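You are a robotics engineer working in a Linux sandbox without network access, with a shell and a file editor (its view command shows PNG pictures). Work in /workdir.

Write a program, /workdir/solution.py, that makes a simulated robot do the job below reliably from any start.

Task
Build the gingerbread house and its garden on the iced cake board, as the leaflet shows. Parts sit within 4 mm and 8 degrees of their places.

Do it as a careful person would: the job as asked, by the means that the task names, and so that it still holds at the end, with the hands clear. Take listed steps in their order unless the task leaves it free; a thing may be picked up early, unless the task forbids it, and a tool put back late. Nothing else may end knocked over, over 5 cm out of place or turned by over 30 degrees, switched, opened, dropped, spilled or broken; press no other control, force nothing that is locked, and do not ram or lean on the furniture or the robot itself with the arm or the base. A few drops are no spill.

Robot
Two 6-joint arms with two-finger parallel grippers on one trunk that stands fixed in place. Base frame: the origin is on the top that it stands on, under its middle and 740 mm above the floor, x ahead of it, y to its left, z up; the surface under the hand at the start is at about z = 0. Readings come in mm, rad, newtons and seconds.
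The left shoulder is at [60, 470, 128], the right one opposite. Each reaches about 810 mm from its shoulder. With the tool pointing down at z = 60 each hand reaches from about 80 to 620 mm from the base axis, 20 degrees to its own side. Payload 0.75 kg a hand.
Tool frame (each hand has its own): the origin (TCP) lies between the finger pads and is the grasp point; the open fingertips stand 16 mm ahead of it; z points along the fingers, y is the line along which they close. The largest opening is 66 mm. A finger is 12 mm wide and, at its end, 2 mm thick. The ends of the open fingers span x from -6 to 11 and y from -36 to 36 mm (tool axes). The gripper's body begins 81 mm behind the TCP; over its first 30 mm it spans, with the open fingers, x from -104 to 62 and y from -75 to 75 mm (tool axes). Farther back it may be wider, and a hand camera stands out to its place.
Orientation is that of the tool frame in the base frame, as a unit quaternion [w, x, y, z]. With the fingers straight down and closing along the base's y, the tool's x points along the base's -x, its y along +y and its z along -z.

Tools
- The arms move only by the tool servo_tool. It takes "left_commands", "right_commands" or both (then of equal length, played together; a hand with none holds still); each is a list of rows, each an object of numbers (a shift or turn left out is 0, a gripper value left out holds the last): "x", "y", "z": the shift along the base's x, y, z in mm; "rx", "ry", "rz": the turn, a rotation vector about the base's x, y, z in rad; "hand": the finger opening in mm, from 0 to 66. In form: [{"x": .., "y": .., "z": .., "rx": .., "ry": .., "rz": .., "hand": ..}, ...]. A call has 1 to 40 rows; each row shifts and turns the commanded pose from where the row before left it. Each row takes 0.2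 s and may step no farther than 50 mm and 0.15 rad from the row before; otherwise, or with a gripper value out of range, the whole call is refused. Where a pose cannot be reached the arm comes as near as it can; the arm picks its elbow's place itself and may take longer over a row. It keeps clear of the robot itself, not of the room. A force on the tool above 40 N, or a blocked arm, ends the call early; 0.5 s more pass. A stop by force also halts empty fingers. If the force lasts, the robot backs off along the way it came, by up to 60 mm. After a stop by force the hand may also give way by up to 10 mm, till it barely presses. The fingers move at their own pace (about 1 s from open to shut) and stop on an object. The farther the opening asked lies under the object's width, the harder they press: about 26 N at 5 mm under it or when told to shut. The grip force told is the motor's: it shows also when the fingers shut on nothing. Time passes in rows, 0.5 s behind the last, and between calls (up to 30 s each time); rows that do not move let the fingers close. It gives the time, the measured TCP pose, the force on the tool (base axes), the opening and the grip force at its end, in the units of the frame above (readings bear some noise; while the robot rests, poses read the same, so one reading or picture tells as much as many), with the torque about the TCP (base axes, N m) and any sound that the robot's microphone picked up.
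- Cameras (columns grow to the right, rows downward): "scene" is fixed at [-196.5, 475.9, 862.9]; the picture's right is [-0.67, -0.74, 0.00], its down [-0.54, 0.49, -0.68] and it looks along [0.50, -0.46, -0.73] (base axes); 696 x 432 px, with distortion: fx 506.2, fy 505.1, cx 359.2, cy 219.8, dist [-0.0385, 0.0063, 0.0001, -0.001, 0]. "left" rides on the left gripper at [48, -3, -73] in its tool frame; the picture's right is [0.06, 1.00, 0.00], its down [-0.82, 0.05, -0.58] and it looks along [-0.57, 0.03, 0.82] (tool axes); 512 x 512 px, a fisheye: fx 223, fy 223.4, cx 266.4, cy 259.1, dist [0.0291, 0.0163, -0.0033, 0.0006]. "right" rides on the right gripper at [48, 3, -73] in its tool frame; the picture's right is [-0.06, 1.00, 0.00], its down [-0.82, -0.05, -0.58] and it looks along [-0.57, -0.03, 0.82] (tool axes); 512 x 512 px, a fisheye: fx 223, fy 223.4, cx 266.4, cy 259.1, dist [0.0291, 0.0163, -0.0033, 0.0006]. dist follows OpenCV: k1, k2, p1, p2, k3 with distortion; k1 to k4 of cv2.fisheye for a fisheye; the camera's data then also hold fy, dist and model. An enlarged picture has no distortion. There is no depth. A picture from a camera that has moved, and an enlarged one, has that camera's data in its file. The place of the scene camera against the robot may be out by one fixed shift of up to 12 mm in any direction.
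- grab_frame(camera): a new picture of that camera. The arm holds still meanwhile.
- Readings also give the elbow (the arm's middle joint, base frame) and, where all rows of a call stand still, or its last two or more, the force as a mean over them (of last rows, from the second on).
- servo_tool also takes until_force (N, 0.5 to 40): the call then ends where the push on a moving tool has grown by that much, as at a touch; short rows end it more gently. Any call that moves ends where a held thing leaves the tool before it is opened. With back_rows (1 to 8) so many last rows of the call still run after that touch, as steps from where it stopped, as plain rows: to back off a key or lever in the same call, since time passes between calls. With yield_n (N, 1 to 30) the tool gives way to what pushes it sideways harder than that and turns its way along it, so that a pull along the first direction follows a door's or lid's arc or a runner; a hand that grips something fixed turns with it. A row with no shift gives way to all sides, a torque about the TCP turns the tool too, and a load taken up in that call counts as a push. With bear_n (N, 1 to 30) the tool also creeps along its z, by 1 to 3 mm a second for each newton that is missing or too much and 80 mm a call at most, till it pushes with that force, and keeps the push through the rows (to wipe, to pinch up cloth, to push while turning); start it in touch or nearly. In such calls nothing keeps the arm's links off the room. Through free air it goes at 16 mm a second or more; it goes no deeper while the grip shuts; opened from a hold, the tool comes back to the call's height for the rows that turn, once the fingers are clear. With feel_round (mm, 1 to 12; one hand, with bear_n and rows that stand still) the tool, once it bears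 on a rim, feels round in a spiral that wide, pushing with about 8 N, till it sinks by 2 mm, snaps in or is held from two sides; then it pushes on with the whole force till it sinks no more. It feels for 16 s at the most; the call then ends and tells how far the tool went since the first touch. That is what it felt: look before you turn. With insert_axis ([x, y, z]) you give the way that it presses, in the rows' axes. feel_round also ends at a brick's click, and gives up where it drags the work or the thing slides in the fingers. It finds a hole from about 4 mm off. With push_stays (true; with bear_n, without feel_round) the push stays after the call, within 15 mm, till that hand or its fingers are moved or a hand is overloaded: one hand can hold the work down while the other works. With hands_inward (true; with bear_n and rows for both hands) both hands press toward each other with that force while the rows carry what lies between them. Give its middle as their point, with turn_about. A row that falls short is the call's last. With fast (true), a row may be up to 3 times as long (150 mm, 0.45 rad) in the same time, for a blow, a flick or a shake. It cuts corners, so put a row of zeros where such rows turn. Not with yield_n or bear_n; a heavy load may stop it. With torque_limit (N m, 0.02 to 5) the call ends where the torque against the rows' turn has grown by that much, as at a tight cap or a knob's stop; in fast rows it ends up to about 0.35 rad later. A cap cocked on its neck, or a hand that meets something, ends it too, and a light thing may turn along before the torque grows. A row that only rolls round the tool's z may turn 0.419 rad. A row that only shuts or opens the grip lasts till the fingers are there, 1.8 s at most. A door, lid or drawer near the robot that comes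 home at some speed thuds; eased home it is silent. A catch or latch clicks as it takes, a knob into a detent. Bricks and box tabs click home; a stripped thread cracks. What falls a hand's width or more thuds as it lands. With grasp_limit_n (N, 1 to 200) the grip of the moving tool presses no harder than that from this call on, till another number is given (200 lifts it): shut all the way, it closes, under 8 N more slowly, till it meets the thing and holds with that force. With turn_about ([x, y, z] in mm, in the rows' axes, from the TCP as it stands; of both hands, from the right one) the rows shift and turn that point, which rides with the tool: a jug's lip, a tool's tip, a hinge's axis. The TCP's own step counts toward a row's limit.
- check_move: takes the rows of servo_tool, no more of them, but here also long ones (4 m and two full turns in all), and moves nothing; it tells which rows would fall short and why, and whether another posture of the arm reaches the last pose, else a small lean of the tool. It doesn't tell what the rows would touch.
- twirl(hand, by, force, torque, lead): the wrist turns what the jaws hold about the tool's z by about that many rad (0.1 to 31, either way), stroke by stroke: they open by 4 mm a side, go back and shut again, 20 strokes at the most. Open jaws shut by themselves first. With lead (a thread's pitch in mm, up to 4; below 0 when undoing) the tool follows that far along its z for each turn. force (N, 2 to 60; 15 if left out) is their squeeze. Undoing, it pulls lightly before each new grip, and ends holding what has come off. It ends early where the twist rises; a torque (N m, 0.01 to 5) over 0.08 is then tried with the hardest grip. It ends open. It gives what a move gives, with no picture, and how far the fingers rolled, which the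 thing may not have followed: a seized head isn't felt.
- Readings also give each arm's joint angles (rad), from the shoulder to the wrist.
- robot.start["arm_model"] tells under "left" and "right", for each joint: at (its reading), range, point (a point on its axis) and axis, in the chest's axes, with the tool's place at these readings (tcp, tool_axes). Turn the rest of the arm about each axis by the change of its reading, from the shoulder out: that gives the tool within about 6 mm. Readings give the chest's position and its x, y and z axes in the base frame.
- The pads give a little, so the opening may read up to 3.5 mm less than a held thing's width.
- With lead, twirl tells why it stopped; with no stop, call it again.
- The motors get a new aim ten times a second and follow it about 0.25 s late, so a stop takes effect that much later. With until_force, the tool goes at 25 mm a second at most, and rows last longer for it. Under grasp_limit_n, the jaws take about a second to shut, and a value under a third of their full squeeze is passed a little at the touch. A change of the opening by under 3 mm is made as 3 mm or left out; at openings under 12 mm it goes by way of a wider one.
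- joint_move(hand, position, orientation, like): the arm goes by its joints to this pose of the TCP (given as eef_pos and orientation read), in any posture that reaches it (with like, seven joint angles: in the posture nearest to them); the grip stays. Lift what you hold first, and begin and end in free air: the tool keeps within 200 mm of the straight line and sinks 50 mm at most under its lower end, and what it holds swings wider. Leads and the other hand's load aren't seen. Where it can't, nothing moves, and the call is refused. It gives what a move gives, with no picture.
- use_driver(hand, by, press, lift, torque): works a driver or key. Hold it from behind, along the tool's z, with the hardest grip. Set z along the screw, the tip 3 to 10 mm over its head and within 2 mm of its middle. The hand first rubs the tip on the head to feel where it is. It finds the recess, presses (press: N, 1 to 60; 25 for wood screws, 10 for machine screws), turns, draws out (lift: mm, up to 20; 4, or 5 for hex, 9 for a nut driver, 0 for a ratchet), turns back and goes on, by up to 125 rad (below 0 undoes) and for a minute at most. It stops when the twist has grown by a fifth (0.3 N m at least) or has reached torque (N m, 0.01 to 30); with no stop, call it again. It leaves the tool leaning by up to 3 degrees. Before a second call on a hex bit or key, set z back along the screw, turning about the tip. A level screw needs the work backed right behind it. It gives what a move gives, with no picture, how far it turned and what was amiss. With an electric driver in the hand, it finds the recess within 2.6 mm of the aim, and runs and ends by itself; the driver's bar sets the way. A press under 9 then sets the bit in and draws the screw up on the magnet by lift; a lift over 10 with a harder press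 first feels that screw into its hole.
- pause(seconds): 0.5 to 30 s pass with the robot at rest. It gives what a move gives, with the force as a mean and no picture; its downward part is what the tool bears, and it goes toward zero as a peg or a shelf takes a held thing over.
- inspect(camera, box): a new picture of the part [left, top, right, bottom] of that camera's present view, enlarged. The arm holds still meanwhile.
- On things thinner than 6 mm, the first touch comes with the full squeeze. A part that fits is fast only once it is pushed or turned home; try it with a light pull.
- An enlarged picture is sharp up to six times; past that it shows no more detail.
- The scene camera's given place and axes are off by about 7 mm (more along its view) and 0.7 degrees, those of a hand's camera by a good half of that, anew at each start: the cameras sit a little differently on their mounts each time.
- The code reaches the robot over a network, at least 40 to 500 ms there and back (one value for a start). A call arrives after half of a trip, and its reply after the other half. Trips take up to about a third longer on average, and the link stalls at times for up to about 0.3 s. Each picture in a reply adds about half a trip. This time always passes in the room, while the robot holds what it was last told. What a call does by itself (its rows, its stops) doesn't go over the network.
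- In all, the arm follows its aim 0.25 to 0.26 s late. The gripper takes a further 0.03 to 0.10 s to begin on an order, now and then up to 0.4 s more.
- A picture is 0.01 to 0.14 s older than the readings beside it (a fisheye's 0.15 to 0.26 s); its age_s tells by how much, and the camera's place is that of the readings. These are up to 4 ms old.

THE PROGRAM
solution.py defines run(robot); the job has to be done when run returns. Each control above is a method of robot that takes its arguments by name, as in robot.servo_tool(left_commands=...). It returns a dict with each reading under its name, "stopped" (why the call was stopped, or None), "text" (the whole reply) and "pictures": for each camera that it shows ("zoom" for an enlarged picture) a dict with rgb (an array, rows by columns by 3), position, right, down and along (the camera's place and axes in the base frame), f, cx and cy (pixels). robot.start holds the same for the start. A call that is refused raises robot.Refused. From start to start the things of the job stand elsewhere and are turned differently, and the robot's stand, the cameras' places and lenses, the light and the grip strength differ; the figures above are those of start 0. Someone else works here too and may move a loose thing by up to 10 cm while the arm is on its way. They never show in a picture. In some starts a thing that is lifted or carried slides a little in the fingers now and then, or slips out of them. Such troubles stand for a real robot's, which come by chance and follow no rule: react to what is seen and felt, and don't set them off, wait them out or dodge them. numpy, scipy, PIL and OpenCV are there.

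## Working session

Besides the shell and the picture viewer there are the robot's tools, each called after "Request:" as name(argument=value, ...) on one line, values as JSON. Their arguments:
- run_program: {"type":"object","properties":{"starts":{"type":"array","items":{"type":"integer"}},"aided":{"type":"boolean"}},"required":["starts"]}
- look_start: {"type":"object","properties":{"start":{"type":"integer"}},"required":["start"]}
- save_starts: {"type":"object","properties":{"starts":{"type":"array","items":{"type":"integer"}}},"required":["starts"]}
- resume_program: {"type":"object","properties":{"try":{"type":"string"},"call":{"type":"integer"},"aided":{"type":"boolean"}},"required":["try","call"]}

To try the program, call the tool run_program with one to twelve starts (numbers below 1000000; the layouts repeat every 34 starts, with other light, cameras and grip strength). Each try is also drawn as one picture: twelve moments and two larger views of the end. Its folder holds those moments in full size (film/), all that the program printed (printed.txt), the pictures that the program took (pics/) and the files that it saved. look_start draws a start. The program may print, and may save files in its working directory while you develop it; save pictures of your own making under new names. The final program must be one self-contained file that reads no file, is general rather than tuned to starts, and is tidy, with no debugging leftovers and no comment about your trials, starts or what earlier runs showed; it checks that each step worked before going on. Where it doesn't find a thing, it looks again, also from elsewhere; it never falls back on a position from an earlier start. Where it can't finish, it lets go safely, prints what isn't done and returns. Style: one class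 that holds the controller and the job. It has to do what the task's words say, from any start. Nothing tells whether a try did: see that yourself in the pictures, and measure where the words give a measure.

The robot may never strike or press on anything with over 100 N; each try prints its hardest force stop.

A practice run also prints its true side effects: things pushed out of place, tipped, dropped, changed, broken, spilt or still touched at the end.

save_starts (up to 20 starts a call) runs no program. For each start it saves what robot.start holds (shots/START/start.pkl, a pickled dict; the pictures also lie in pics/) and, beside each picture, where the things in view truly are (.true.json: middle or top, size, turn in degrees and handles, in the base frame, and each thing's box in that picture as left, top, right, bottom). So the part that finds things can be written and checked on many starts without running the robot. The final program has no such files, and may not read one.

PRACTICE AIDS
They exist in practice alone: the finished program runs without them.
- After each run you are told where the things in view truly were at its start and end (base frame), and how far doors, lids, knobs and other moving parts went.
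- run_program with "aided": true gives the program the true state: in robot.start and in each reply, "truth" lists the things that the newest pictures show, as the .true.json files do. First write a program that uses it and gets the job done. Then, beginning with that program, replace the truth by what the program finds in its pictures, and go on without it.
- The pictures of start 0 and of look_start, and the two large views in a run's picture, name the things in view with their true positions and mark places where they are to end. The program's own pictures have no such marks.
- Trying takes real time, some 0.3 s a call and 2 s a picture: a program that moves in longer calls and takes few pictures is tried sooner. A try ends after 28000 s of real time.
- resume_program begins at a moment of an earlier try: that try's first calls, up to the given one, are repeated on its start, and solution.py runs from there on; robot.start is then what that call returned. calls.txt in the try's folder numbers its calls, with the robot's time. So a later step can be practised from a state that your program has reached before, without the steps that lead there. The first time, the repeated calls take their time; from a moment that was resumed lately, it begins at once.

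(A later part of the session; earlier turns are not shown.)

```bash
cd /workdir && cat src/arm.py src/world.py src/kit.py
```

```text
from geo import *

# ---------------------------------------------------------------- the arms

SIDE = {'left': -1, 'right': 1}
UPPER_ARM, FOREARM, HAND = (59.55, 300.0), 300.0, 200.0
TOOL_AXES = np.array([[0.0, 0, 1], [0, 1, 0], [-1, 0, 0]])
DOWN = pose(pitch=180)
JOINT_LOW, JOINT_HIGH = np.array([[-30, -50, 30, -150, 12, -170], [110, 66, 150, 150, 121, 170]])


def links(hand, q):
    """The frames of the six joints and of the tool at the joint angles q."""
    s, (waist, shoulder, elbow, twist, wrist, roll) = SIDE[hand], q
    steps = [((60, -470 * s, 128), (0, 0, s * waist)), ((0, 0, 0), (0, shoulder, 0)),
             ((UPPER_ARM[0], 0, UPPER_ARM[1]), (0, elbow - np.pi / 2, 0)), ((FOREARM, 0, 0), (s * twist, 0, 0)),
             ((0, 0, 0), (0, wrist, 0)), ((0, 0, 0), (s * roll, 0, 0))]
    frames = [np.eye(4)]
    for shift, vector in steps:
        frames.append(frames[-1] @ frame(shift, turn(vector)))
    return frames[1:] + [frames[-1] @ frame((HAND, 0, 0), TOOL_AXES)]


def forward(hand, q):
    return links(hand, q)[-1]


def jacobian(hand, q):
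    """How the tool shifts and turns with each joint."""
    frames, s = links(hand, q), SIDE[hand]
    axes = np.array([sign * T[:3, k] for T, k, sign in zip(frames, (2, 1, 1, 0, 1, 0), (s, 1, 1, s, 1, s))])
    return np.c_[np.cross(axes, frames[-1][:3, 3] - np.array([T[:3, 3] for T in frames[:6]])), axes].T


def backward(hand, T):
    """The joint angles, elbow up, that give the tool's poses T; beyond its reach the arm is stretched out."""
    s, upper = SIDE[hand], np.hypot(*UPPER_ARM)
    x, y, z = np.moveaxis(T[..., :3, 3] - HAND * T[..., :3, 2] - [60, -470 * s, 128], -1, 0)
    span, lean = np.sqrt(x * x + y * y + z * z), np.arctan2(*UPPER_ARM)
    at_shoulder = np.arccos(np.clip((upper ** 2 + span ** 2 - FOREARM ** 2) / (2 * upper * span), -1, 1))
    bend = np.arccos(np.clip((span ** 2 - upper ** 2 - FOREARM ** 2) / (2 * upper * FOREARM), -1, 1))
    waist, shoulder, elbow = np.arctan2(y, x), np.arctan2(np.hypot(x, y), z) - at_shoulder - lean, bend + lean
    forearm = Rotation.from_euler('ZY', np.stack([waist, shoulder + elbow - np.pi / 2], -1).reshape(-1, 2))
    M = forearm.inv().as_matrix().reshape(T.shape[:-2] + (3, 3)) @ T[..., :3, :3] @ TOOL_AXES.T
    return np.stack([s * waist, shoulder, elbow, s * np.arctan2(M[..., 1, 0], -M[..., 2, 0]),
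                     np.arccos(np.clip(M[..., 0, 0], -1, 1)), s * np.arctan2(M[..., 0, 1], M[..., 0, 2])], -1)


def leeway(q):
    """How many degrees postures keep from the joints' limits, and from swinging the elbow out beyond the table."""
    waist, shoulder = q[..., 0], q[..., 1]
    room = 90 + (300 * np.sin(shoulder) - 25) * np.sin(waist) - 40 * np.abs(np.cos(waist))
    degrees = np.degrees(q)
    return np.minimum(np.minimum(degrees - JOINT_LOW, JOINT_HIGH - degrees).min(-1), room / 4)


def loads(hand, q):
    """About how hard gravity turns each joint, in N m."""
    frames, s = links(hand, q), SIDE[hand]
    masses = np.array([0.8, 0.4, 0.45, 0.12, 0.65])
    centres = np.array([carry(frames[k], p) for k, p in (
        (1, (20, 0, 210)), (2, (100, 0, 0)), (3, (250, 0, 0)), (4, (45, 0, 10)), (6, (-15, 0, -100)))])
    axes = [sign * T[:3, k] for T, k, sign in zip(frames, (2, 1, 1, 0, 1, 0), (s, 1, 1, s, 1, s))]
    return np.array([axes[j] @ np.cross(masses[max(j - 1, 0):] @ (centres[max(j - 1, 0):] - frames[j][:3, 3]),
                                        (0, 0, -9.81e-3)) for j in range(6)])


def error_shares(hand, q):
    """How the joints' true angles differ from their readings: by fixed offsets, and by giving under load."""
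    return np.c_[np.eye(6), np.diag(loads(hand, q) - [0, 7, 5, 0, 0, 0])[:, 1:5]]
from vision import *
from arm import *

# ---------------------------------------------------------------- what the robot believes
# Arms, cameras and things form a tree of frames. One Kalman filter holds the errors of all of them.


def add_node(belief, parent, local, sigma=None, **more):
    """A new frame at local on its parent; with sigma, its pose is among the unknowns."""
    item = Record(parent=parent, local=local, slot=None, **more)
    if sigma is not None:
        item.slot = slice(len(belief.P), len(belief.P) + len(sigma))
        belief.P = block_diag(belief.P, np.diag(sigma ** 2))
    belief.nodes.append(item)
    settle(belief)
    return item


def about(rates, lever):
    """Shifts and turns of a rigid body, taken at a point that lies lever away."""
    return np.vstack([rates[:3] + np.cross(rates[3:].T, lever).T, rates[3:]])


def settle(belief):
    """Works out each frame's pose T, and the rates at which it moves with the unknowns."""
    def depth(item):
        return 0 if item.parent is None else 1 + depth(item.parent)

    for item in sorted(belief.nodes, key=depth):
        item.rates = np.zeros((6, len(belief.P)))
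        if hasattr(item, 'q'):
            shares = error_shares(item.hand, item.q)
            q = item.q + shares @ item.local
            item.T, item.rates[:, item.slot] = forward(item.hand, q), jacobian(item.hand, q) @ shares
            continue
        base = np.eye(4) if item.parent is None else item.parent.T
        item.T = base @ item.local
        if item.parent is not None:
            item.rates = about(item.parent.rates, item.T[:3, 3] - base[:3, 3])
        if item.slot is not None:
            item.rates[:3, item.slot][:, :3] = item.rates[3:, item.slot][:, 3:] = base[:3, :3]
    for view in belief.views:
        view.T = view.camera.T


def shift(belief, step):
    for item in belief.nodes:
        if item.slot is not None:
            item.local = item.local + step[item.slot] if hasattr(item, 'q') else nudged(item.local, step[item.slot])
    settle(belief)


def loosen(belief, item, sigma, axes=np.eye(3), keep=1.0, pivot=(0, 0, 0)):
    """Adds doubt about a frame's pose along the given axes of its parent, with turns about pivot on the frame."""
    belief.P[item.slot] *= keep
    belief.P[:, item.slot] *= keep
    root = about(np.kron(np.eye(2), axes) * sigma, -item.local[:3, :3] @ pivot)
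    belief.P[item.slot, item.slot] += root @ root.T


def reparent(belief, item, parent):
    """Hangs a frame on another parent, where it is; the doubt about it goes along."""
    base = np.eye(4) if parent is None else parent.T
    own = item.rates - (0 if parent is None else about(parent.rates, item.T[:3, 3] - base[:3, 3]))
    change = np.eye(len(belief.P))
    change[item.slot] = np.kron(np.eye(2), base[:3, :3].T) @ own
    belief.P = change @ belief.P @ change.T
    item.parent, item.local = parent, inverse(base) @ item.T
    loosen(belief, item, spread(0.05, 0.05))
    settle(belief)


def relative_rates(view, thing, point):
    """How a thing moves against a camera with the unknowns, as a shift of point and a turn about it."""
    return about(thing.rates, point - thing.T[:3, 3]) - about(view.camera.rates, point - view.T[:3, 3])


def search(belief, pairs, tries=1200):
    """The likely change of the unknowns at which the outlines fit best, and that fit.

    Each of the pairs holds a view, a thing, and all the things that may hide it there."""
    stencils = [(stencil(*pair, limit=max(120, 400 // len(pairs))), pair[1]) for pair in pairs]
    stencils = [(marks, thing, marks.points.mean(0)) for marks, thing in stencils if len(marks.points) > 12]
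    if not stencils:
        return np.zeros(len(belief.P)), 0.0
    rates = [relative_rates(marks.view, thing, centre) for marks, thing, centre in stencils]
    motion = 0
    for (marks, _, centre), rate in zip(stencils, rates):
        moves = pixel_rates(marks.view, marks.points)
        J = np.concatenate([moves, np.cross((marks.points - centre)[:, None], moves)], -1).reshape(-1, 6)
        motion = motion + rate.T @ (J.T @ J) @ rate / len(marks.points) / len(stencils)
    root = np.linalg.cholesky(belief.P + 1e-12 * np.eye(len(belief.P)))
    sizes, ways = np.linalg.eigh(root.T @ motion @ root)
    sizes, ways = sizes[-6:].clip(0), root @ ways[:, -6:]
    rng = np.random.default_rng(1)
    pool = np.vstack([np.zeros(6), rng.normal(size=(int(np.clip(sizes.sum() * 6, 100, tries)), 6)) * 1.2])
    for pixels in (6.0, 4.0, 2.5, 1.5, 1.0, 0.7):
        fit = 0
        for (marks, _, centre), rate in zip(stencils, rates):
            steps = pool @ (rate @ ways).T
            turns = Rotation.from_rotvec(steps[:, 3:]).as_matrix().transpose(0, 2, 1)
            fit = fit + agreement(marks, (marks.points - centre) @ turns + (centre + steps[:, :3])[:, None])
        order = np.argsort(0.003 * (pool ** 2).sum(1) - fit / len(stencils))
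        best, quality = pool[order[0]], fit[order[0]] / len(stencils)
        elite = pool[order[:int(6 * pixels) + 4]]
        scatter = 0.7 * rng.normal(size=(200, 6)) / np.sqrt(2 + sizes / pixels ** 2)
        pool = np.vstack([elite, elite[rng.integers(len(elite), size=200)] + scatter])
    return ways @ best, float(quality)


def evidence(belief, lines, scale):
    """The normal equations of the edges found, with those that lie far off weighed down."""
    H, g = np.zeros_like(belief.P), np.zeros(len(belief.P))
    for line in lines:
        if line.found.any():
            view, normals = line.view, line.normals[line.found]
            points = carry(line.thing.T, line.points[line.found])
            local = carry(inverse(view.T), points)
            miss = ((line.targets[line.found] - project(view, local)) * normals).sum(1)
            pull = np.einsum('nk,nkj->nj', normals, pixel_rates(view, points))
            J = np.c_[pull, np.cross(points - line.thing.T[:3, 3], pull)]
            noise = 0.6 ** 2 + (0.25 * view.f / np.linalg.norm(local, axis=1)) ** 2
            weight = 1 / (1 + miss ** 2 / (scale ** 2 + noise / 3)) ** 2 / (noise + scale ** 2)
            rate = relative_rates(view, line.thing, line.thing.T[:3, 3])
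            H += rate.T @ (J.T @ (J * weight[:, None])) @ rate
            g += rate.T @ (J.T @ (weight * miss))
    return H, g


def refine(belief, pairs, moved, reaches=(5, 3, 2)):
    """Fits the unknowns, which have been moved from their prior, to the pairs' edges; gives the outlines."""
    for reach in reaches:
        lines = [find_edges(outline(*pair), reach) for pair in pairs]
        for _ in range(3):
            H, g = evidence(belief, lines, reach / 4)
            after = np.linalg.solve(np.eye(len(g)) + belief.P @ H, belief.P)
            step = after @ (g + H @ moved) - moved
            shift(belief, step)
            moved = moved + step
    belief.P = (after + after.T) / 2
    return lines
from vision import *
from arm import *

# ---------------------------------------------------------------- the gripper

PINCH = np.array([3.2, 0.0, 10.0])
FINGERS = [solid((BLACK, [np.r_[block((-1.8, 8.2), (-0.1, 1.6), [15]), block((-18.3, 17), (4.5, 21.6), [-30])] * flip]),
                 (OTHER, [np.r_[block((-18, 17), (5, 21), [-29]), block((-30, 31), (3, 27), (-41, -54)),
                                block((-21, 21), (4, 26), [-75])] * flip])) for flip in ([1, 1, 1], [1, -1, 1])]
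PALM = solid((OTHER, [block((-24, 24), (-75, 75), (-75, -102)), block((24, 60), (-13, 13), (-72, -100)),
                      block((-104, -30), (-26, 26), (-91, -140)), block((-38, 38), (-38, 38), (-102, -240))]))
FOREARM_BODY = solid((OTHER, [block((-40, 300), (-42, 42), (-38, 38))]))
ROOM = placed(solid((OTHER, [block((-200, 700), (-700, 700), (-40, 0)), lathe([(62, 0), (62, 45), (35, 700)], sides=8),
                             plate([(470, 0), (700, 0), (700, 420)], 800, -50)])), np.eye(4))

# ---------------------------------------------------------------- the kit, in mm
# A biscuit's frame lies in the middle of its foot, with x along it and z up. A roof's frame lies under it.

THICK, ICING, TRAY = 6.65, 14.0, 10.0


def biscuits(*outlines):
    return [plate(outline, THICK) for outline in outlines]


def oblong(left, right, low, high):
    return [(left, low), (right, low), (right, high), (left, high)]


def gable_body(doorway):
    sides = biscuits(oblong(36, 44, 0, 30.2), [(44, 0), (58, 0), (58, 50), (50.9, 57.1), (44, 64)],
                     [(50.9, 57.1), (58.7, 63.5), (64.3, 57.7), (58, 50)])
    sides += biscuits(oblong(13, 36, 0, doorway)) if doorway else []
    middle = biscuits([(-36, doorway), (36, doorway), (36, 72), (0, 108), (-36, 72)])
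    pane = plate(oblong(-9.5, 9.5, 57, 77) if doorway else oblong(-15, 15, 31, 62), THICK + 0.1)
    return solid((GINGER, mirrored(sides) + middle), (OTHER, [pane]))


def notched(half, height, notch, depth, flare):
    """A slab with two notches in its foot, where it crosses the gables."""
    inner, outer = 40 - notch, 40 + notch
    ends = biscuits([(outer + flare[0], 0), (half, 0), (half, depth), (outer, depth), (outer, flare[1])])
    middle = [(side * x, z) for x, z in ((inner - flare[0], 0), (inner, flare[1]), (inner, depth)) for side in (1, -1)]
    return mirrored(ends) + biscuits(middle, oblong(-half, half, depth, height))


def tree_body(split):
    sides = biscuits([(4.2, 0), (26.7, 0), (14.6, 24.2), (4.2, 24.2)],
                     [(4.2, 24.2), (21.6, 24.2), (9.5, 47.2), (4.2, 47.2)])
    if split:
        sides += biscuits([(4.2, 47.2), (15.6, 47.2), (6.9, 61.6), (4.2, 61.6)])
        return solid((GREEN, mirrored(sides) + biscuits(oblong(-4.2, 4.2, 0, 31.6))))
    top = biscuits(oblong(-4.2, 4.2, 32.7, 47.2), [(-15.6, 47.2), (15.6, 47.2), (0, 73)])
    return solid((GREEN, mirrored(sides) + top))


def cane_body():
    bend = [(11.1 * (1 - np.cos(np.radians(a))), 55.9 + 11.1 * np.sin(np.radians(a)), a) for a in range(0, 181, 30)]
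    rings = [carry(pose(x, 0, z, pitch=a), lathe([(3.9, 0)], sides=12))
             for x, z, a in [(0, 0, 0)] + bend + [(22.2, 52.3, 0)]]
    return solid((STRIPED, [np.r_[a, b] for a, b in zip(rings, rings[1:])]))


def board_body():
    def rail(x, y, yaw, offset, length):
        profile = [(0, 0), (4.25, 0), (4.25, 11.35), (3.75, 11.7), (1.5, 11.7), (0, 9.5)]
        return carry(pose(x, y, ICING, yaw) @ pose(offset), plate(profile, length))

    def rails(x, y, yaw, length):
        return [rail(x, y, yaw + side, 4.23, length) for side in (90, -90)]

    def stops(x, y, yaw, offset):
        return [rail(x, y, yaw + side, offset, 8.8) for side in (0, 180)]

    blue = rails(0, 85, 0, 61) + stops(0, 85, 0, 59.2) + stops(0, 5, 0, 59.2)
    blue += rails(-21, -25, 90, 16.7) + stops(-21, -25, 90, 13.1) + [lathe([(9, ICING), (9, ICING + 16.1)], 92, -40)]
    blue += mirrored(rails(24, 5, 0, 13) + rails(80, -98, 0, 46.9) + stops(80, -98, 0, 33.2)
                     + rails(102, 34.5, 90, 11.5) + rails(102, 65.5, 90, 11.5) + stops(102, 50, 90, 28.1)
                     + [lathe([(10.5, ICING), (10.5, ICING + 16.2)], 26, -98)])
    path = [lathe([(7.15, ICING - 1), (7.15, ICING + 0.5)], x, -26 - 19 * k)
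            for k, x in enumerate((-0.85, 4.35, 8.9, 5.7, -0.2))]
    return solid((BLUE, blue), (COCOA, path), (WHITE, [block((-138, 138), (-118, 118), (0, 10.5)),
                                                       block((-134, 134), (-114, 114), (1, ICING))]))


def across(points, yaws, width, cost=0.0, pitch=0.0):
    """Lines along which the fingers may close: through points, along the y axis turned by each yaw."""
    return [(pose(*point, yaw) @ pose(roll=pitch), width, cost) for point in points for yaw in yaws]


def faces(body, step, to_biscuit=np.eye(4)):
    """Lines through a biscuit's faces, a little within its rim."""
    grid = block(np.arange(-9, 10) * step, [0], np.arange(1, 110, step))
    ring = carry(pose(roll=90), lathe([(1, 0)], sides=12))
    covered = [(distances(body, carry(to_biscuit, (grid[:, None] + radius * ring).reshape(-1, 3)), 1) < 0)
               .reshape(len(grid), -1).mean(1) for radius in (2.0, 5.5, 16.0)]
    return [(to_biscuit @ pose(*point), 7.0, 4 * (1 - share))
            for point, core, share, wide in zip(grid, *covered) if core == 1 and share > 0.55 and wide < 1]


def rack(length):
    return solid((OTHER, [block((-length / 2, length / 2), (-8.5, 8.5), (-TRAY, 12))]))


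def kind(body, lines, rests, holder=None, twin=True):
    """A sort of part: its body, where it can be pinched, how it can lie, and what holds it upright on a tray."""
    size = np.prod(body.highs - body.lows, axis=1)
    rests = [pose(z=-carry(T, body.corners)[:, 2].min()) @ T for T in rests]
    return Record(body=body, lines=lines, rests=rests, holder=holder, grasps=None, templates={},
                  centre=size @ body.middles / size.sum(), twins=[pose(), pose(yaw=180)] if twin else [pose()])


def make_kinds():
    flat = [pose(), pose(roll=90)]
    roof_frame = pose(0, -41.7, THICK / 2, roll=-90)
    window, doorway, pointed, split = gable_body(0), gable_body(47.8), tree_body(False), tree_body(True)
    wall = solid((GINGER, notched(57.8, 59.5, 4.23, 30.5, (2, 1.5))))
    slab = (GINGER, [carry(roof_frame, piece) for piece in notched(57.6, 83.4, 4.83, 13.9, (1.9, 3.7))])
    roof = solid(slab, (RED, [lathe([(8.6, THICK), (8.6, 16.4), (6.55, 22.8)], sides=14)]))
    fence = solid((GINGER, biscuits(*[[(x, 0), (x + 16, 0), (x + 16, 25.5), (x + 8, 33.4), (x, 25.5)]
                                      for x in (-32, -16, 0, 16)])))
    arch = [(11.85 * np.cos(a), 31.2 + 12.15 * np.sin(a)) for a in np.linspace(0, np.pi, 9)]
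    door = solid((COCOA, biscuits([(-11.85, 0), (11.85, 0)] + arch)))
    disc = lathe([(12.55, -3.4), (13.9, -2), (13.9, 2), (12.55, 3.4)], sides=24)
    lollipop = solid((YELLOW, [carry(pose(z=53.2, roll=90), disc)]), (WHITE, [lathe([(2.5, 0), (2.5, 40)], sides=10)]))
    chimney = solid((COCOA, mirrored([plate([(0, 13.2), (13.1, 0), (15.7, 0), (15.7, 34), (0, 34)], 21.6)])),
                    (WHITE, [block((-16.35, 16.35), (-11.35, 11.35), (34, 36.9))]))
    prongs = across([(51, 0, 38), (-51, 0, 38)], [90], 14, 3)
    boughs = across([(0, 0, 25)], [90], 43, 3) + across([(0, 0, 48)], [90], 31, 4)
    socket = solid((OTHER, [lathe([(10, -TRAY), (10, 16)], sides=12)]))
    round_about = range(0, 180, 30)
    return {
        'window gable': kind(window, faces(window, 7) + prongs, flat, rack(62)),
        'doorway gable': kind(doorway, faces(doorway, 7) + across([(35.5, 0, 24), (-35.5, 0, 24)], [90], 45, 3), flat, rack(62)),
        'wall': kind(wall, faces(wall, 6.5) + across([(0, 0, 30)], [0], 60, 3, 90), flat, rack(62)),
        'door': kind(door, faces(door, 5) + across([(0, 0, 15), (0, 0, 28)], [90], 24, 2), flat, rack(17)),
        'roof': kind(roof, across([(0, 0, 14)], round_about, 17.4) + across([(0, 0, 16.5)], round_about, 17.4, 1) + [
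            (T, width, cost + 3) for T, width, cost in faces(solid(slab), 12.5, roof_frame @ pose(z=6))],
            [pose(), pose(roll=158), pose(roll=202)], twin=False),
        'chimney': kind(chimney, across([(0, 0, 24)], [0], 22) + across([(0, 0, 24)], [90], 32, 0.5)
                        + across([(9, 0, 16), (-9, 0, 16)], [0], 22, 1), flat + [pose(pitch=90), pose(roll=180)]),
        'split-top tree': kind(split, faces(split, 4.5) + boughs, flat, rack(40)),
        'pointed tree': kind(pointed, faces(pointed, 4.5) + boughs, flat, rack(40)),
        'fence': kind(fence, faces(fence, 4) + across([(8, 0, 17), (-8, 0, 17)], [0], 34, 3, 90), flat, rack(47)),
        'lollipop': kind(lollipop, across([(0, 0, 53), (0, 0, 58)], [0], 7) + across([(0, 0, 53)], [90], 28, 2)
                         + across([(0, 0, 28)], round_about, 5, 2), [pose(), pose(roll=89)], socket),
        'cane': kind(cane_body(), across([(3.3, 0, 63.7), (11.1, 0, 67), (0, 0, 55)], [0], 8)
                     + across([(0, 0, 30), (0, 0, 45)], round_about, 8, 1.5), flat + [pose(roll=-90)], socket, twin=False)}


# The leaflet's steps: the part, its place on the board, and the height over that place at which it first touches.
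LEAFLET = ([('window gable', pose(0, 85, ICING), 11.7), ('doorway gable', pose(0, 5, ICING), 11.7)]
           + [('wall', pose(x, 45, ICING, 90), 72.0) for x in (40, -40)]
           + [('door', pose(-21, -25, ICING, 90), 11.7)]
           + [('roof', pose(31.1 * s, 45, ICING + 77.1, 90 * s, roll=45), 14.0) for s in (1, -1)]
           + [('chimney', pose(0, 67, ICING + 104.7), 8.0)]
           + [('split-top tree', pose(x, 50, ICING, 90), 11.7) for x in (102, -102)]
           + [('pointed tree', pose(x, 50, ICING), 61.8) for x in (102, -102)]
           + [('fence', pose(x, -98, ICING), 11.7) for x in (80, -80)]
           + [('lollipop', pose(92, -40, ICING), 16.2)]
           + [('cane', pose(26 * s, -98, ICING, 90 - 90 * s), 16.2) for s in (1, -1)])
```

```bash
cd /workdir && cat src/plan.py src/find.py
```

```text
from kit import *

# ---------------------------------------------------------------- choosing grasps

OTHER_HAND = {'left': 'right', 'right': 'left'}
STAND_OFF, SPARE_OPENING, HAND_OVER_COST = 40.0, 14.0, 3.0
FINGER_POINTS = np.vstack([block((-1.8, 3.2, 8.2), [0.7], [15]), block((-5, 2, 10), (1, 5), [6]),
                           block((-11, 13), [7], [-10]), block((-30, 31), [15], [-45])])


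def hand_at(T, width):
    """The gripper's bodies at the tool pose T."""
    return [placed(body, T @ frame((0, y, 0), np.eye(3))) for body, y in zip(FINGERS + [PALM], (width / 2, -width / 2, 0))]


def opening(width):
    return min(width + SPARE_OPENING, 66.0)


def raised(T, height):
    return frame((0, 0, height), np.eye(3)) @ T


def backed(T, length):
    return T @ frame((0, 0, -length), np.eye(3))


def stand_off(T, width, things):
    """How far a hand has to draw back from the tool pose T to be well clear of things."""
    return next((back for back in (STAND_OFF, 52, 64) if clearance(hand_at(backed(T, back), width), things, 13, 13) >= 13), 76)


def grasps(sort):
    """All tool poses, in the frame of a sort of part, at which the fingers can close on it, with their costs."""
    if sort.grasps is None:
        turns = np.array([pose(pitch=a) @ pose(yaw=b) @ pose(*-PINCH) for a in range(0, 360, 15) for b in (0, 180)])
        T = np.array([line[0] @ turns for line in sort.lines]).reshape(-1, 4, 4)
        width, cost = (np.repeat([line[k] for line in sort.lines], len(turns)) for k in (1, 2))
        steps = np.arange(0, 40, 2.0)
        behind = (T[:, None] @ np.c_[PINCH - steps[:, None] * [0, 0, 1], np.ones(len(steps))][..., None])[..., :3, 0]
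        depth = ((distances(sort.body, behind.reshape(-1, 3), 1) < 0).reshape(len(T), -1) * steps).max(1)
        cost = cost + (depth - 14).clip(0) / 8 + (8 - depth).clip(0) / 4
        sort.grasps = [Record(T=T[k], width=width[k], cost=cost[k], fits=None) for k in np.nonzero(depth <= 22)[0]]
    return sort.grasps


def fits(sort, grasp):
    """Whether the hand gets round the part, and shuts on it, without meeting it anywhere else."""
    if grasp.fits is None:
        part = [placed(sort.body, np.eye(4))]
        stages = [(0, grasp.width + 2)] + [(back, opening(grasp.width)) for back in (0, 15)]
        grasp.fits = all(clearance(hand_at(backed(grasp.T, back), width), part, 1, 0.7) >= 0.7 for back, width in stages)
    return grasp.fits


def strain(sort, part, tools, postures):
    """The cost of holding a part with the tool poses: by their tilt, the part's leverage and the joints' limits."""
    lever = (tools @ np.r_[PINCH, 1] - part @ np.r_[sort.centre, 1])[..., :2]
    room = np.min([leeway(q) for q in postures], axis=0)
    tilt = np.degrees(np.arccos(np.clip(-tools[..., 2, 2], -1, 1)))
    cost = (tilt / 40) ** 2 + np.hypot(1, np.linalg.norm(lever, axis=-1) / 10) - 1 + ((8 - room).clip(0) / 5) ** 2
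    return np.where(room > 1, cost, np.inf)


def crowding(room):
    return np.where(room >= 1.5, (8 - room) ** 2 / 14, np.inf)


def station(sort, part, rise, things, joints, choices, cost):
    """A pose at which a part is taken or left, straight up or down over rise, with each hand's costs there.

    How near the hand comes to other things is at first judged by a few points of its fingers."""
    tools = part @ np.array([grasp.T for grasp in choices])
    ways = (tools, raised(tools, rise), backed(tools, STAND_OFF))
    costs = {hand: cost + strain(sort, part, tools, [joints(hand, T) for T in ways]) for hand in SIDE}
    live = np.nonzero(np.isfinite(np.minimum(*costs.values())))[0]
    spans = np.array([(0, opening(choices[k].width) / 2, 0) for k in live]).reshape(-1, 1, 3)
    points = np.concatenate([(FINGER_POINTS + spans) * [1, side, 1] for side in (1, -1)], 1)
    points = (points @ tools[live, :3, :3].transpose(0, 2, 1) + tools[live, None, :3, 3]).reshape(-1, 3)
    room = np.full(len(choices), 8.0)
    for thing in things:
        apart = distances(thing.body, carry(inverse(thing.T), points), 8).reshape(len(live), 2 * len(FINGER_POINTS))
        room[live] = np.minimum(room[live], apart.min(1))
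    costs = {hand: costs[hand] + crowding(room) for hand in SIDE}
    return Record(sort=sort, part=part, rise=rise, things=things, choices=choices, costs=costs, room=room, checked=set())


def check_station(place, k):
    """Puts right a station's costs by how near the whole hand comes to other things; gives what that adds."""
    if k in place.checked:
        return 0.0
    grasp, room = place.choices[k], place.room[k]
    T = place.part @ grasp.T
    stages = [(backed(T, back), opening(grasp.width)) for back in (0, 15, STAND_OFF)]
    stages += [(raised(T, height), grasp.width) for height in np.linspace(0, place.rise, 4)[1:]]
    for T, width in stages:
        room = clearance(hand_at(T, width), place.things, room, 1.5) if room >= 1.5 else room
    more = crowding(room) - crowding(place.room[k]) if room >= 1.5 and fits(place.sort, grasp) else np.inf
    place.checked.add(k)
    for costs in place.costs.values():
        costs[k] += more
    return more


MID_AIR = np.array([pose(270, 0, 275, yaw, roll=roll) @ pose(pitch=pitch) for yaw in range(0, 360, 20)
                    for roll in (0, 45, 90, -45, -90) for pitch in range(0, 360, 20)])
HAND_BALLS = np.array([(3, 0, 11, 7), (0, 0, -12, 13), (0, 0, -48, 29), (42, 0, -86, 16), (-67, 0, -115, 32)])


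def meeting(sort, giver, given, taken, things, joints):
    """The cost and the part's pose for a hand-over from the giver's grasp to the other hand's."""
    room = 10.0
    for back in (0, 15):
        for a, b in ((given, taken), (taken, given)):
            room = clearance(hand_at(backed(a.T, back), opening(a.width)), hand_at(b.T, b.width), room, 4)
            if room < 4:
                return np.inf, None
    poses = MID_AIR @ frame(-(given.T[:3, 3] + taken.T[:3, 3]) / 2, np.eye(3))
    poses = poses[np.argsort(-SIDE[giver] * (poses @ (given.T[:, 2] - taken.T[:, 2]))[:, 1])[:400]]
    pairs = ((giver, given), (OTHER_HAND[giver], taken))
    costs = sum(strain(sort, poses, poses @ grasp.T, [joints(hand, backed(poses @ grasp.T, back)) for back in (0, 60)])
                for hand, grasp in pairs) / 2
    for k in np.argsort(costs)[:4]:
        bodies = [body for _, grasp in pairs for body in hand_at(poses[k] @ grasp.T, opening(grasp.width))]
        if np.isfinite(costs[k]) and clearance(bodies + [placed(sort.body, poses[k])], things, 20, 20) >= 20:
            return HAND_OVER_COST + costs[k] + (10 - room) ** 2 / 16, poses[k]
    return np.inf, None


def hand_over_bounds(choices):
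    """For each two grasps, about the least that a hand-over between them costs."""
    tools = np.array([grasp.T for grasp in choices])
    balls = (tools @ np.c_[HAND_BALLS[:, :3], np.ones(len(HAND_BALLS))].T)[:, :3].transpose(2, 0, 1)
    room = np.full((len(tools), len(tools)), 10.0)
    for a, first in zip(balls, HAND_BALLS[:, 3]):
        for b, second in zip(balls, HAND_BALLS[:, 3]):
            room = np.minimum(room, cdist(a, b) - first - second)
    facing = tools[:, :3, 2] @ tools[:, :3, 2].T
    return np.where((room > 2) & (facing < 0.4), HAND_OVER_COST + 1.5 - facing + (10 - room) ** 2 / 16, np.inf)


def plan_route(sort, source, goals, things, joints, held=None):
    """The cheapest way of a part from its source, or from the (hand, grasp) that holds it, to one of the goals.

    Sources and goals are (pose, rise, cost). Gives the legs, each with the hand, its grasp and the part's pose at its
    end, which is a hand-over in mid-air on all but the last leg; an empty list where there is no way.
    The graph of grasps begins with hopeful costs; those on its best path are worked out till that path holds."""
    choices = grasps(sort) + ([held[1]] if held else [])
    places = [station(sort, T, rise, things, joints, choices, cost) for T, rise, cost in goals + [source]]
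    start, own, swaps, met = places.pop(), np.array([grasp.cost for grasp in choices]), None, {}
    if held:
        start.costs = {hand: np.r_[np.full(len(own) - 1, np.inf), 0 if hand == held[0] else np.inf] for hand in SIDE}
        start.checked = {len(own) - 1}
    best, route = np.inf, []
    for patience in np.arange(0, 8, 0.01):
        paths = []
        for hand in SIDE:
            reached, trail = start.costs[hand] + own, []
            while len(trail) < 4:
                ends = reached + np.array([place.costs[hand] for place in places])
                paths.append((ends.min(), hand, *np.unravel_index(ends.argmin(), ends.shape), trail))
                live = np.nonzero(reached + HAND_OVER_COST + 2 < min(path[0] for path in paths))[0]
                if not len(live):
                    break
                swaps = swaps or dict(zip(SIDE, np.tile(hand_over_bounds(choices), (2, 1, 1))))
                steps = reached[live, None] + swaps[hand][live]
                reached, trail, hand = steps.min(0) + own, trail + [live[steps.argmin(0)]], OTHER_HAND[hand]
        bound, hand, goal, k, trail = min(paths, key=lambda path: path[0])
        if best <= bound + patience:
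            break
        legs = [Record(hand=hand, k=k, end=places[goal].part)]
        for earlier in trail[::-1]:
            legs.insert(0, Record(hand=OTHER_HAND[legs[0].hand], k=earlier[legs[0].k]))
        cost = bound + check_station(start, legs[0].k) + check_station(places[goal], k)
        for leg in legs[1:]:
            own[leg.k] += 0 if fits(sort, choices[leg.k]) else np.inf
            cost += 0 if np.isfinite(own[leg.k]) else np.inf
        for leg, later in zip(legs, legs[1:]):
            key = (leg.hand, leg.k, later.k)
            if key not in met and np.isfinite(cost):
                more, met[key] = meeting(sort, leg.hand, choices[leg.k], choices[later.k], things, joints)
                cost, swaps[leg.hand][key[1:]] = cost + more - swaps[leg.hand][key[1:]], more
            leg.end = met.get(key)
        if cost < best:
            best, route = cost, [Record(hand=leg.hand, grasp=choices[leg.k], end=leg.end, cost=cost) for leg in legs]
    return route


# ---------------------------------------------------------------- ways through the air, and places to look from

JOINT_LEVERS = np.array([650.0, 650.0, 500.0, 260.0, 300.0, 130.0])
REST = {hand: backward(hand, pose(330, -385 * side, 265) @ DOWN) for hand, side in SIDE.items()}


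def lifted(q, height):
    """A posture in which the shoulder alone has raised the tool by about height."""
    return q - [0, height / 550, 0, 0, 0, 0]


def find_way(hand, start, end, bodies, things, margin):
    """Postures from start to end between which bodies(q), the arm and its load, keep clear of things; or None."""
    def room(q):
        return clearance(bodies(q), things, 40.0)

    def passable(a, b):
        length, done = np.linalg.norm((b - a) * JOINT_LEVERS), 0.0
        while done < length:
            q = a + (b - a) * done / length
            need = min(margin, *(least + 0.1 * np.linalg.norm((q - tip) * JOINT_LEVERS) for tip, least, _ in tips))
            spare = room(q) - need
            if spare < 0 or leeway(q) < min(0, *(slack - 0.5 for _, _, slack in tips)):
                return False
            done += spare + max(need, 0) / 2 + 2
        return True

    tips = [(q, room(q) - 1.5, leeway(q)) for q in (start, end)]
    nodes = [start, end, REST[hand], lifted(REST[hand], 90)]
    for q in (start, end):
        nodes += [lifted(q, height) for height in (40, 90, 160, 240)]
        nodes += [backward(hand, move(forward(hand, q), 60)) for move in (backed, raised)]
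        nodes += [np.r_[lifted(q, 160)[:3], REST[hand][3:5], q[5]], np.r_[REST[hand][:3], q[3:]]]
    lengths = cdist(nodes * JOINT_LEVERS, nodes * JOINT_LEVERS) + 40
    good = set()
    while True:
        total, before = dijkstra(lengths, indices=0, return_predecessors=True)
        if not np.isfinite(total[1]):
            return None
        path = [1]
        while path[0] != 0:
            path.insert(0, before[path[0]])
        for a, b in sorted(set(zip(path, path[1:])) - good):
            if not passable(nodes[a], nodes[b]):
                lengths[a, b] = lengths[b, a] = np.inf
                break
            good.add((a, b))
        else:
            return [nodes[k] for k in path[1:]]


def sighting(eye, target, mount, slants=(20, 8)):
    """Tool poses whose camera lies at eye and sees the target beside the fingers, slant degrees off their way."""
    way = target - eye
    facing = pose(*eye, np.degrees(np.arctan2(way[1], way[0])), np.degrees(np.arccos(unit(way)[2])))
    return np.array([facing @ pose(yaw=spin) @ pose(pitch=slant) @ pose(*-mount[:3, 3])
                     for slant in slants for spin in range(0, 360, 30)])


def vantage_points(marks, things, other_eye=None):
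    """Places around some marks, best first by how near and unhidden they are, and by how they add to another eye."""
    centre = marks.mean(0)
    ways = np.array([pose(yaw=around, pitch=-up)[:3, 0] for up in (15, 28, 42, 58, 75) for around in range(0, 360, 15)])
    free = np.array([first_met(things, mark, ways)[0] for mark in marks])
    worth = 1.0 if other_eye is None else 0.1 + np.linalg.norm(np.cross(ways, unit(other_eye - centre)), axis=1) ** 2
    places = [((free[:, k] > reach).mean() ** 2 * share / np.sqrt(reach), k, reach)
              for k, share in enumerate(worth * np.ones(len(ways))) for reach in (170, 220, 280, 350)]
    return [centre + ways[k] * reach for score, k, reach in sorted(places, reverse=True) if score > 0.003]
from kit import *
from world import *

# ---------------------------------------------------------------- finding things anywhere on the table
# The space over the table is cut into cells. Each colour's hull tells how many pictures show that colour at a cell.

CELL, CORNER, CELLS = 3.0, np.array([30.0, -570.0, 0.0]), np.array([150, 380, 46])


TRACE = [] #DEV


def cue(view, colour):
    """A colour's likeness with the gaps that icing, stripes and gloss leave in it closed, but not those that show wood."""
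    if ('cue', colour) not in view.masks:
        r, g, b = np.moveaxis(view.rgb + 6, -1, 0)
        mask = np.float32(ramp(likeness(view, colour) * (ramp(np.log(r / g), 0.12, 0.3) if colour == STRIPED else 1), 0.1, 0.5))
        size = {BLUE: 3, WHITE: 1, GINGER: 9, YELLOW: 9}.get(colour, 5)
        closed = cv2.morphologyEx(mask, cv2.MORPH_CLOSE, cv2.getStructuringElement(cv2.MORPH_ELLIPSE, (size, size)))
        if colour in (GINGER, COCOA):
            closed = cv2.dilate(closed, np.ones((5, 5))) * ramp(cv2.blur(np.log(g * g / r / b), (2, 2)), 0.12, 0.02)
        view.masks['cue', colour] = np.float32(np.maximum(mask, closed))
    return view.masks['cue', colour]


def fixed(view):
    """A hand camera's picture, taken to lie where it now is believed to, with the cells that it shows beside the fingers."""
    fingers = cv2.dilate(np.uint8(likeness(view, BLACK) > 0.3), np.ones((7, 7), np.uint8))
    rows, columns = np.indices(fingers.shape) - np.array([view.cy, view.cx])[:, None, None]
    clear = ((rows < -60) | (fingers == 0)) & (rows < 85) & (np.hypot(rows, columns) < 250)
    local = (np.indices(CELLS, np.float32).reshape(3, -1).T * CELL + np.float32(CORNER + CELL / 2 - view.T[:3, 3])) \
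        @ np.float32(view.T[:3, :3])
    reach = np.sqrt((local * local).sum(1))
    cells = np.nonzero((reach < 480) & (local[:, 2] > 0.43 * reach))[0]
    pixels = project(view, local[cells]).round().astype(np.int32).clip(0, 511) @ np.int32([1, 512])
    shown = clear.ravel()[pixels]
    return Record(**{**vars(view), 'camera': Record(rates=np.zeros((6, 6)))},
                  clear=clear, cells=cells[shown], pixels=pixels[shown])


def covered(view, things):
    """Which pixels some things cover."""
    picture = np.zeros((512, 512), np.uint8)
    for thing in things:
        for cloud in thing.body.clouds:
            local = carry(inverse(view.T) @ thing.T, cloud)
            if (local[:, 2] > 0).all():
                cv2.fillConvexPoly(picture, cv2.convexHull((16 * project(view, local)).astype(np.int32)), 1, shift=4)
    return picture


def explain(views, things):
    """Marks the pixels that show known things."""
    for view in views:
        view.known = cv2.dilate(covered(view, things), np.ones((5, 5), np.uint8)) > 0


def hull(views, colour):
    """For each cell, how far the pictures agree that it has a colour; those in which known things hide it count little."""
    shown, seen = np.zeros(CELLS.prod(), np.float32), np.full(CELLS.prod(), 0.5, np.float32)
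    for view in views:
        shown[view.cells] += (cue(view, colour) * np.where(view.known, 0.15, 1)).ravel()[view.pixels]
        seen[view.cells] += np.where(view.known, 0.3, 1).ravel()[view.pixels]
    return (shown / seen).reshape(CELLS) ** 2


def template(body, colour, T, floor, count=90):
    """Points within a body's pieces of one colour, and just around them, as it rests at T; none lower than floor."""
    rng = np.random.default_rng(0)
    own = solid((colour, [cloud for cloud, each in zip(body.clouds, body.colours) if each == colour]))
    points = own.middle + (own.half + 9) * rng.uniform(-1, 1, (int(np.prod(own.half + 9) / 3), 3))
    points = points[carry(T, points)[:, 2] > floor]
    apart = distances(own, points, 9)
    return carry(T, points[apart < -0.5][:count]), carry(T, points[(apart > 4) & (apart < 8)][:count])


def sweep(shares, within, around, levels, yaws, area):
    """For each yaw, how well and where in an area a template's points best match a hull; it may stand on several levels."""
    middle = within.mean(0) * [1, 1, 0]
    points = np.r_[within, around] - middle
    weights = np.r_[np.full(len(within), 1 / len(within)), np.full(len(around), -0.7 / len(around))].astype(np.float32)
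    strides, spots = np.array([CELLS[1] * CELLS[2], CELLS[2], 1]), np.argwhere(area)
    for yaw in yaws:
        steps = np.floor(carry(pose(CELL / 2, CELL / 2, 0, yaw), points) / CELL).astype(int) @ strides
        cells = (spots @ strides[:2])[:, None] + steps
        scores = np.array([shares.take(cells + int(level / CELL), mode='clip') @ weights for level in levels])
        level, spot = np.unravel_index(scores.argmax(), scores.shape)
        yield scores.max(), pose(*CORNER[:2] + (spots[spot] + 0.5) * CELL, levels[level], yaw) @ pose(*-middle)


def find_board(views, body):
    """Where the board's blue rails and sockets show best in some pictures."""
    explain(views, [])
    shares = cv2.GaussianBlur(hull(views, BLUE), (0, 0), 0.8)
    blue = cv2.GaussianBlur(shares[:, :, int((ICING + 8) / CELL)], (0, 0), 30)
    return max(sweep(shares, *template(body, BLUE, np.eye(4), ICING + 4, 150), [0], range(0, 360, 3), blue > 0.75 * blue.max()),
               key=lambda match: match[0])[1]


def guesses(shares, colour, sorts, area, count=8):
    """The likeliest parts that stand or lie in an area of a hull, each sort and way of resting in its different turns."""
    found = []
    for sort in sorts:
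        for k, rest in enumerate(sort.rests):
            holder = sort.holder if k == 0 else None
            sort.templates[k] = sort.templates.get(k) or template(sort.body, colour, rest, 13 if holder else 1)
            yaws = range(0, 360 // len(sort.twins) if k == 0 else 360, 5)
            scores, poses = zip(*sweep(shares, *sort.templates[k], [TRAY] if holder else [0, 6, 12], yaws, area))
            for j in np.argsort(scores)[::-1]:
                if scores[j] >= max(scores[(j + step) % len(scores)] for step in range(-8, 9)):
                    found.append(Record(score=scores[j] * (1.2 if k == 0 else 1), sort=sort, T=poses[j] @ rest, holder=holder))
    return sorted(found, key=lambda guess: -guess.score)[:count]


def bodies_of(guess):
    return [placed(body, guess.T) for body in (guess.sort.body, guess.holder) if body]


def fit_guess(views, guess, known):
    """Moves a guessed part to where its outline best fits the pictures."""
    scratch = Record(P=np.zeros((0, 0)), nodes=[], views=[])
    part = add_node(scratch, None, guess.T, spread(3, 3, 2, 1.5, 1.5, 3) if guess.holder else spread(4, 4, 4, 4, 4, 6),
                    body=guess.sort.body)
    pairs = [(view, part, [part] + bodies_of(guess)[1:] + known) for view in views
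             if np.linalg.norm(view.T[:3, 3] - part.T[:3, 3]) < 480 and covered(view, [part])[view.clear].any()]
    shift(scratch, search(scratch, pairs, 300)[0])
    return weigh_guess(views, guess, T=part.T)


def weigh_guess(views, guess, **changes):
    """A changed guess, with a count of how many more pixels it explains than it contradicts."""
    guess = Record(**{**vars(guess), **changes, 'gain': 0.0})
    things = bodies_of(guess)
    for view in views:
        rows, columns = np.nonzero(covered(view, things[:1]) & view.clear & ~view.known)
        if len(rows) and np.linalg.norm(view.T[:3, 3] - guess.T[:3, 3]) < 480:
            colours = first_met(things, view.T[:3, 3], unproject(view, np.c_[columns, rows]) @ view.T[:3, :3].T)[1]
            for colour in set(guess.sort.body.colours) - {OTHER}:
                guess.gain += (cue(view, colour)[rows, columns][colours == colour] - 0.4).sum()
    return guess


def find_parts(views, wanted, known):
    """Looks for one part of each sort in the list wanted, beside known things; gives those found, with their poses."""
    found = []
    for colour in (GINGER, GREEN, COCOA, STRIPED, YELLOW):
        left = [sort for sort in wanted if sort.body.colours[0] == colour]
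        places = np.moveaxis(np.indices(CELLS[:2]), 0, -1)
        open_places = np.ones(CELLS[:2], bool)
        for _ in range(len(left) + 4):
            if not left:
                break
            explain(views, known)
            shares = hull(views, colour)
            mass = cv2.GaussianBlur((shares ** 2).sum(2), (0, 0), 3) * open_places
            apart = CELL * np.linalg.norm(places - np.unravel_index(mass.argmax(), mass.shape), axis=-1)
            sorts = list({id(sort): sort for sort in left}.values())
            area = apart < max(sort.body.half.max() for sort in sorts)
            best = max((fit_guess(views, guess, known) for guess in guesses(shares, colour, sorts, area)),
                       key=lambda guess: guess.gain)
            alike = [weigh_guess(views, best, sort=sort, T=best.T @ pose(yaw=yaw)) for sort in sorts for yaw in (0, 180)]
            best = max(alike, key=lambda guess: guess.gain)
            best.rivals = sorted([a for a in alike if a is best or a.sort is not best.sort or len(a.sort.twins) == 1] + [Record(**{**vars(best), 'gain': 0})] * 2, key=lambda guess: -guess.gain) #DEV
            TRACE.append((colour, mass.max(), CORNER[:2] + CELL * np.array(np.unravel_index(mass.argmax(), mass.shape)), best)) #DEV
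            if best.score > 0.15 and best.gain > 60:
                found.append(best)
                known = known + bodies_of(best)
                del left[[sort is best.sort for sort in left].index(True)]
            else:
                open_places &= apart > 30
    return found
```

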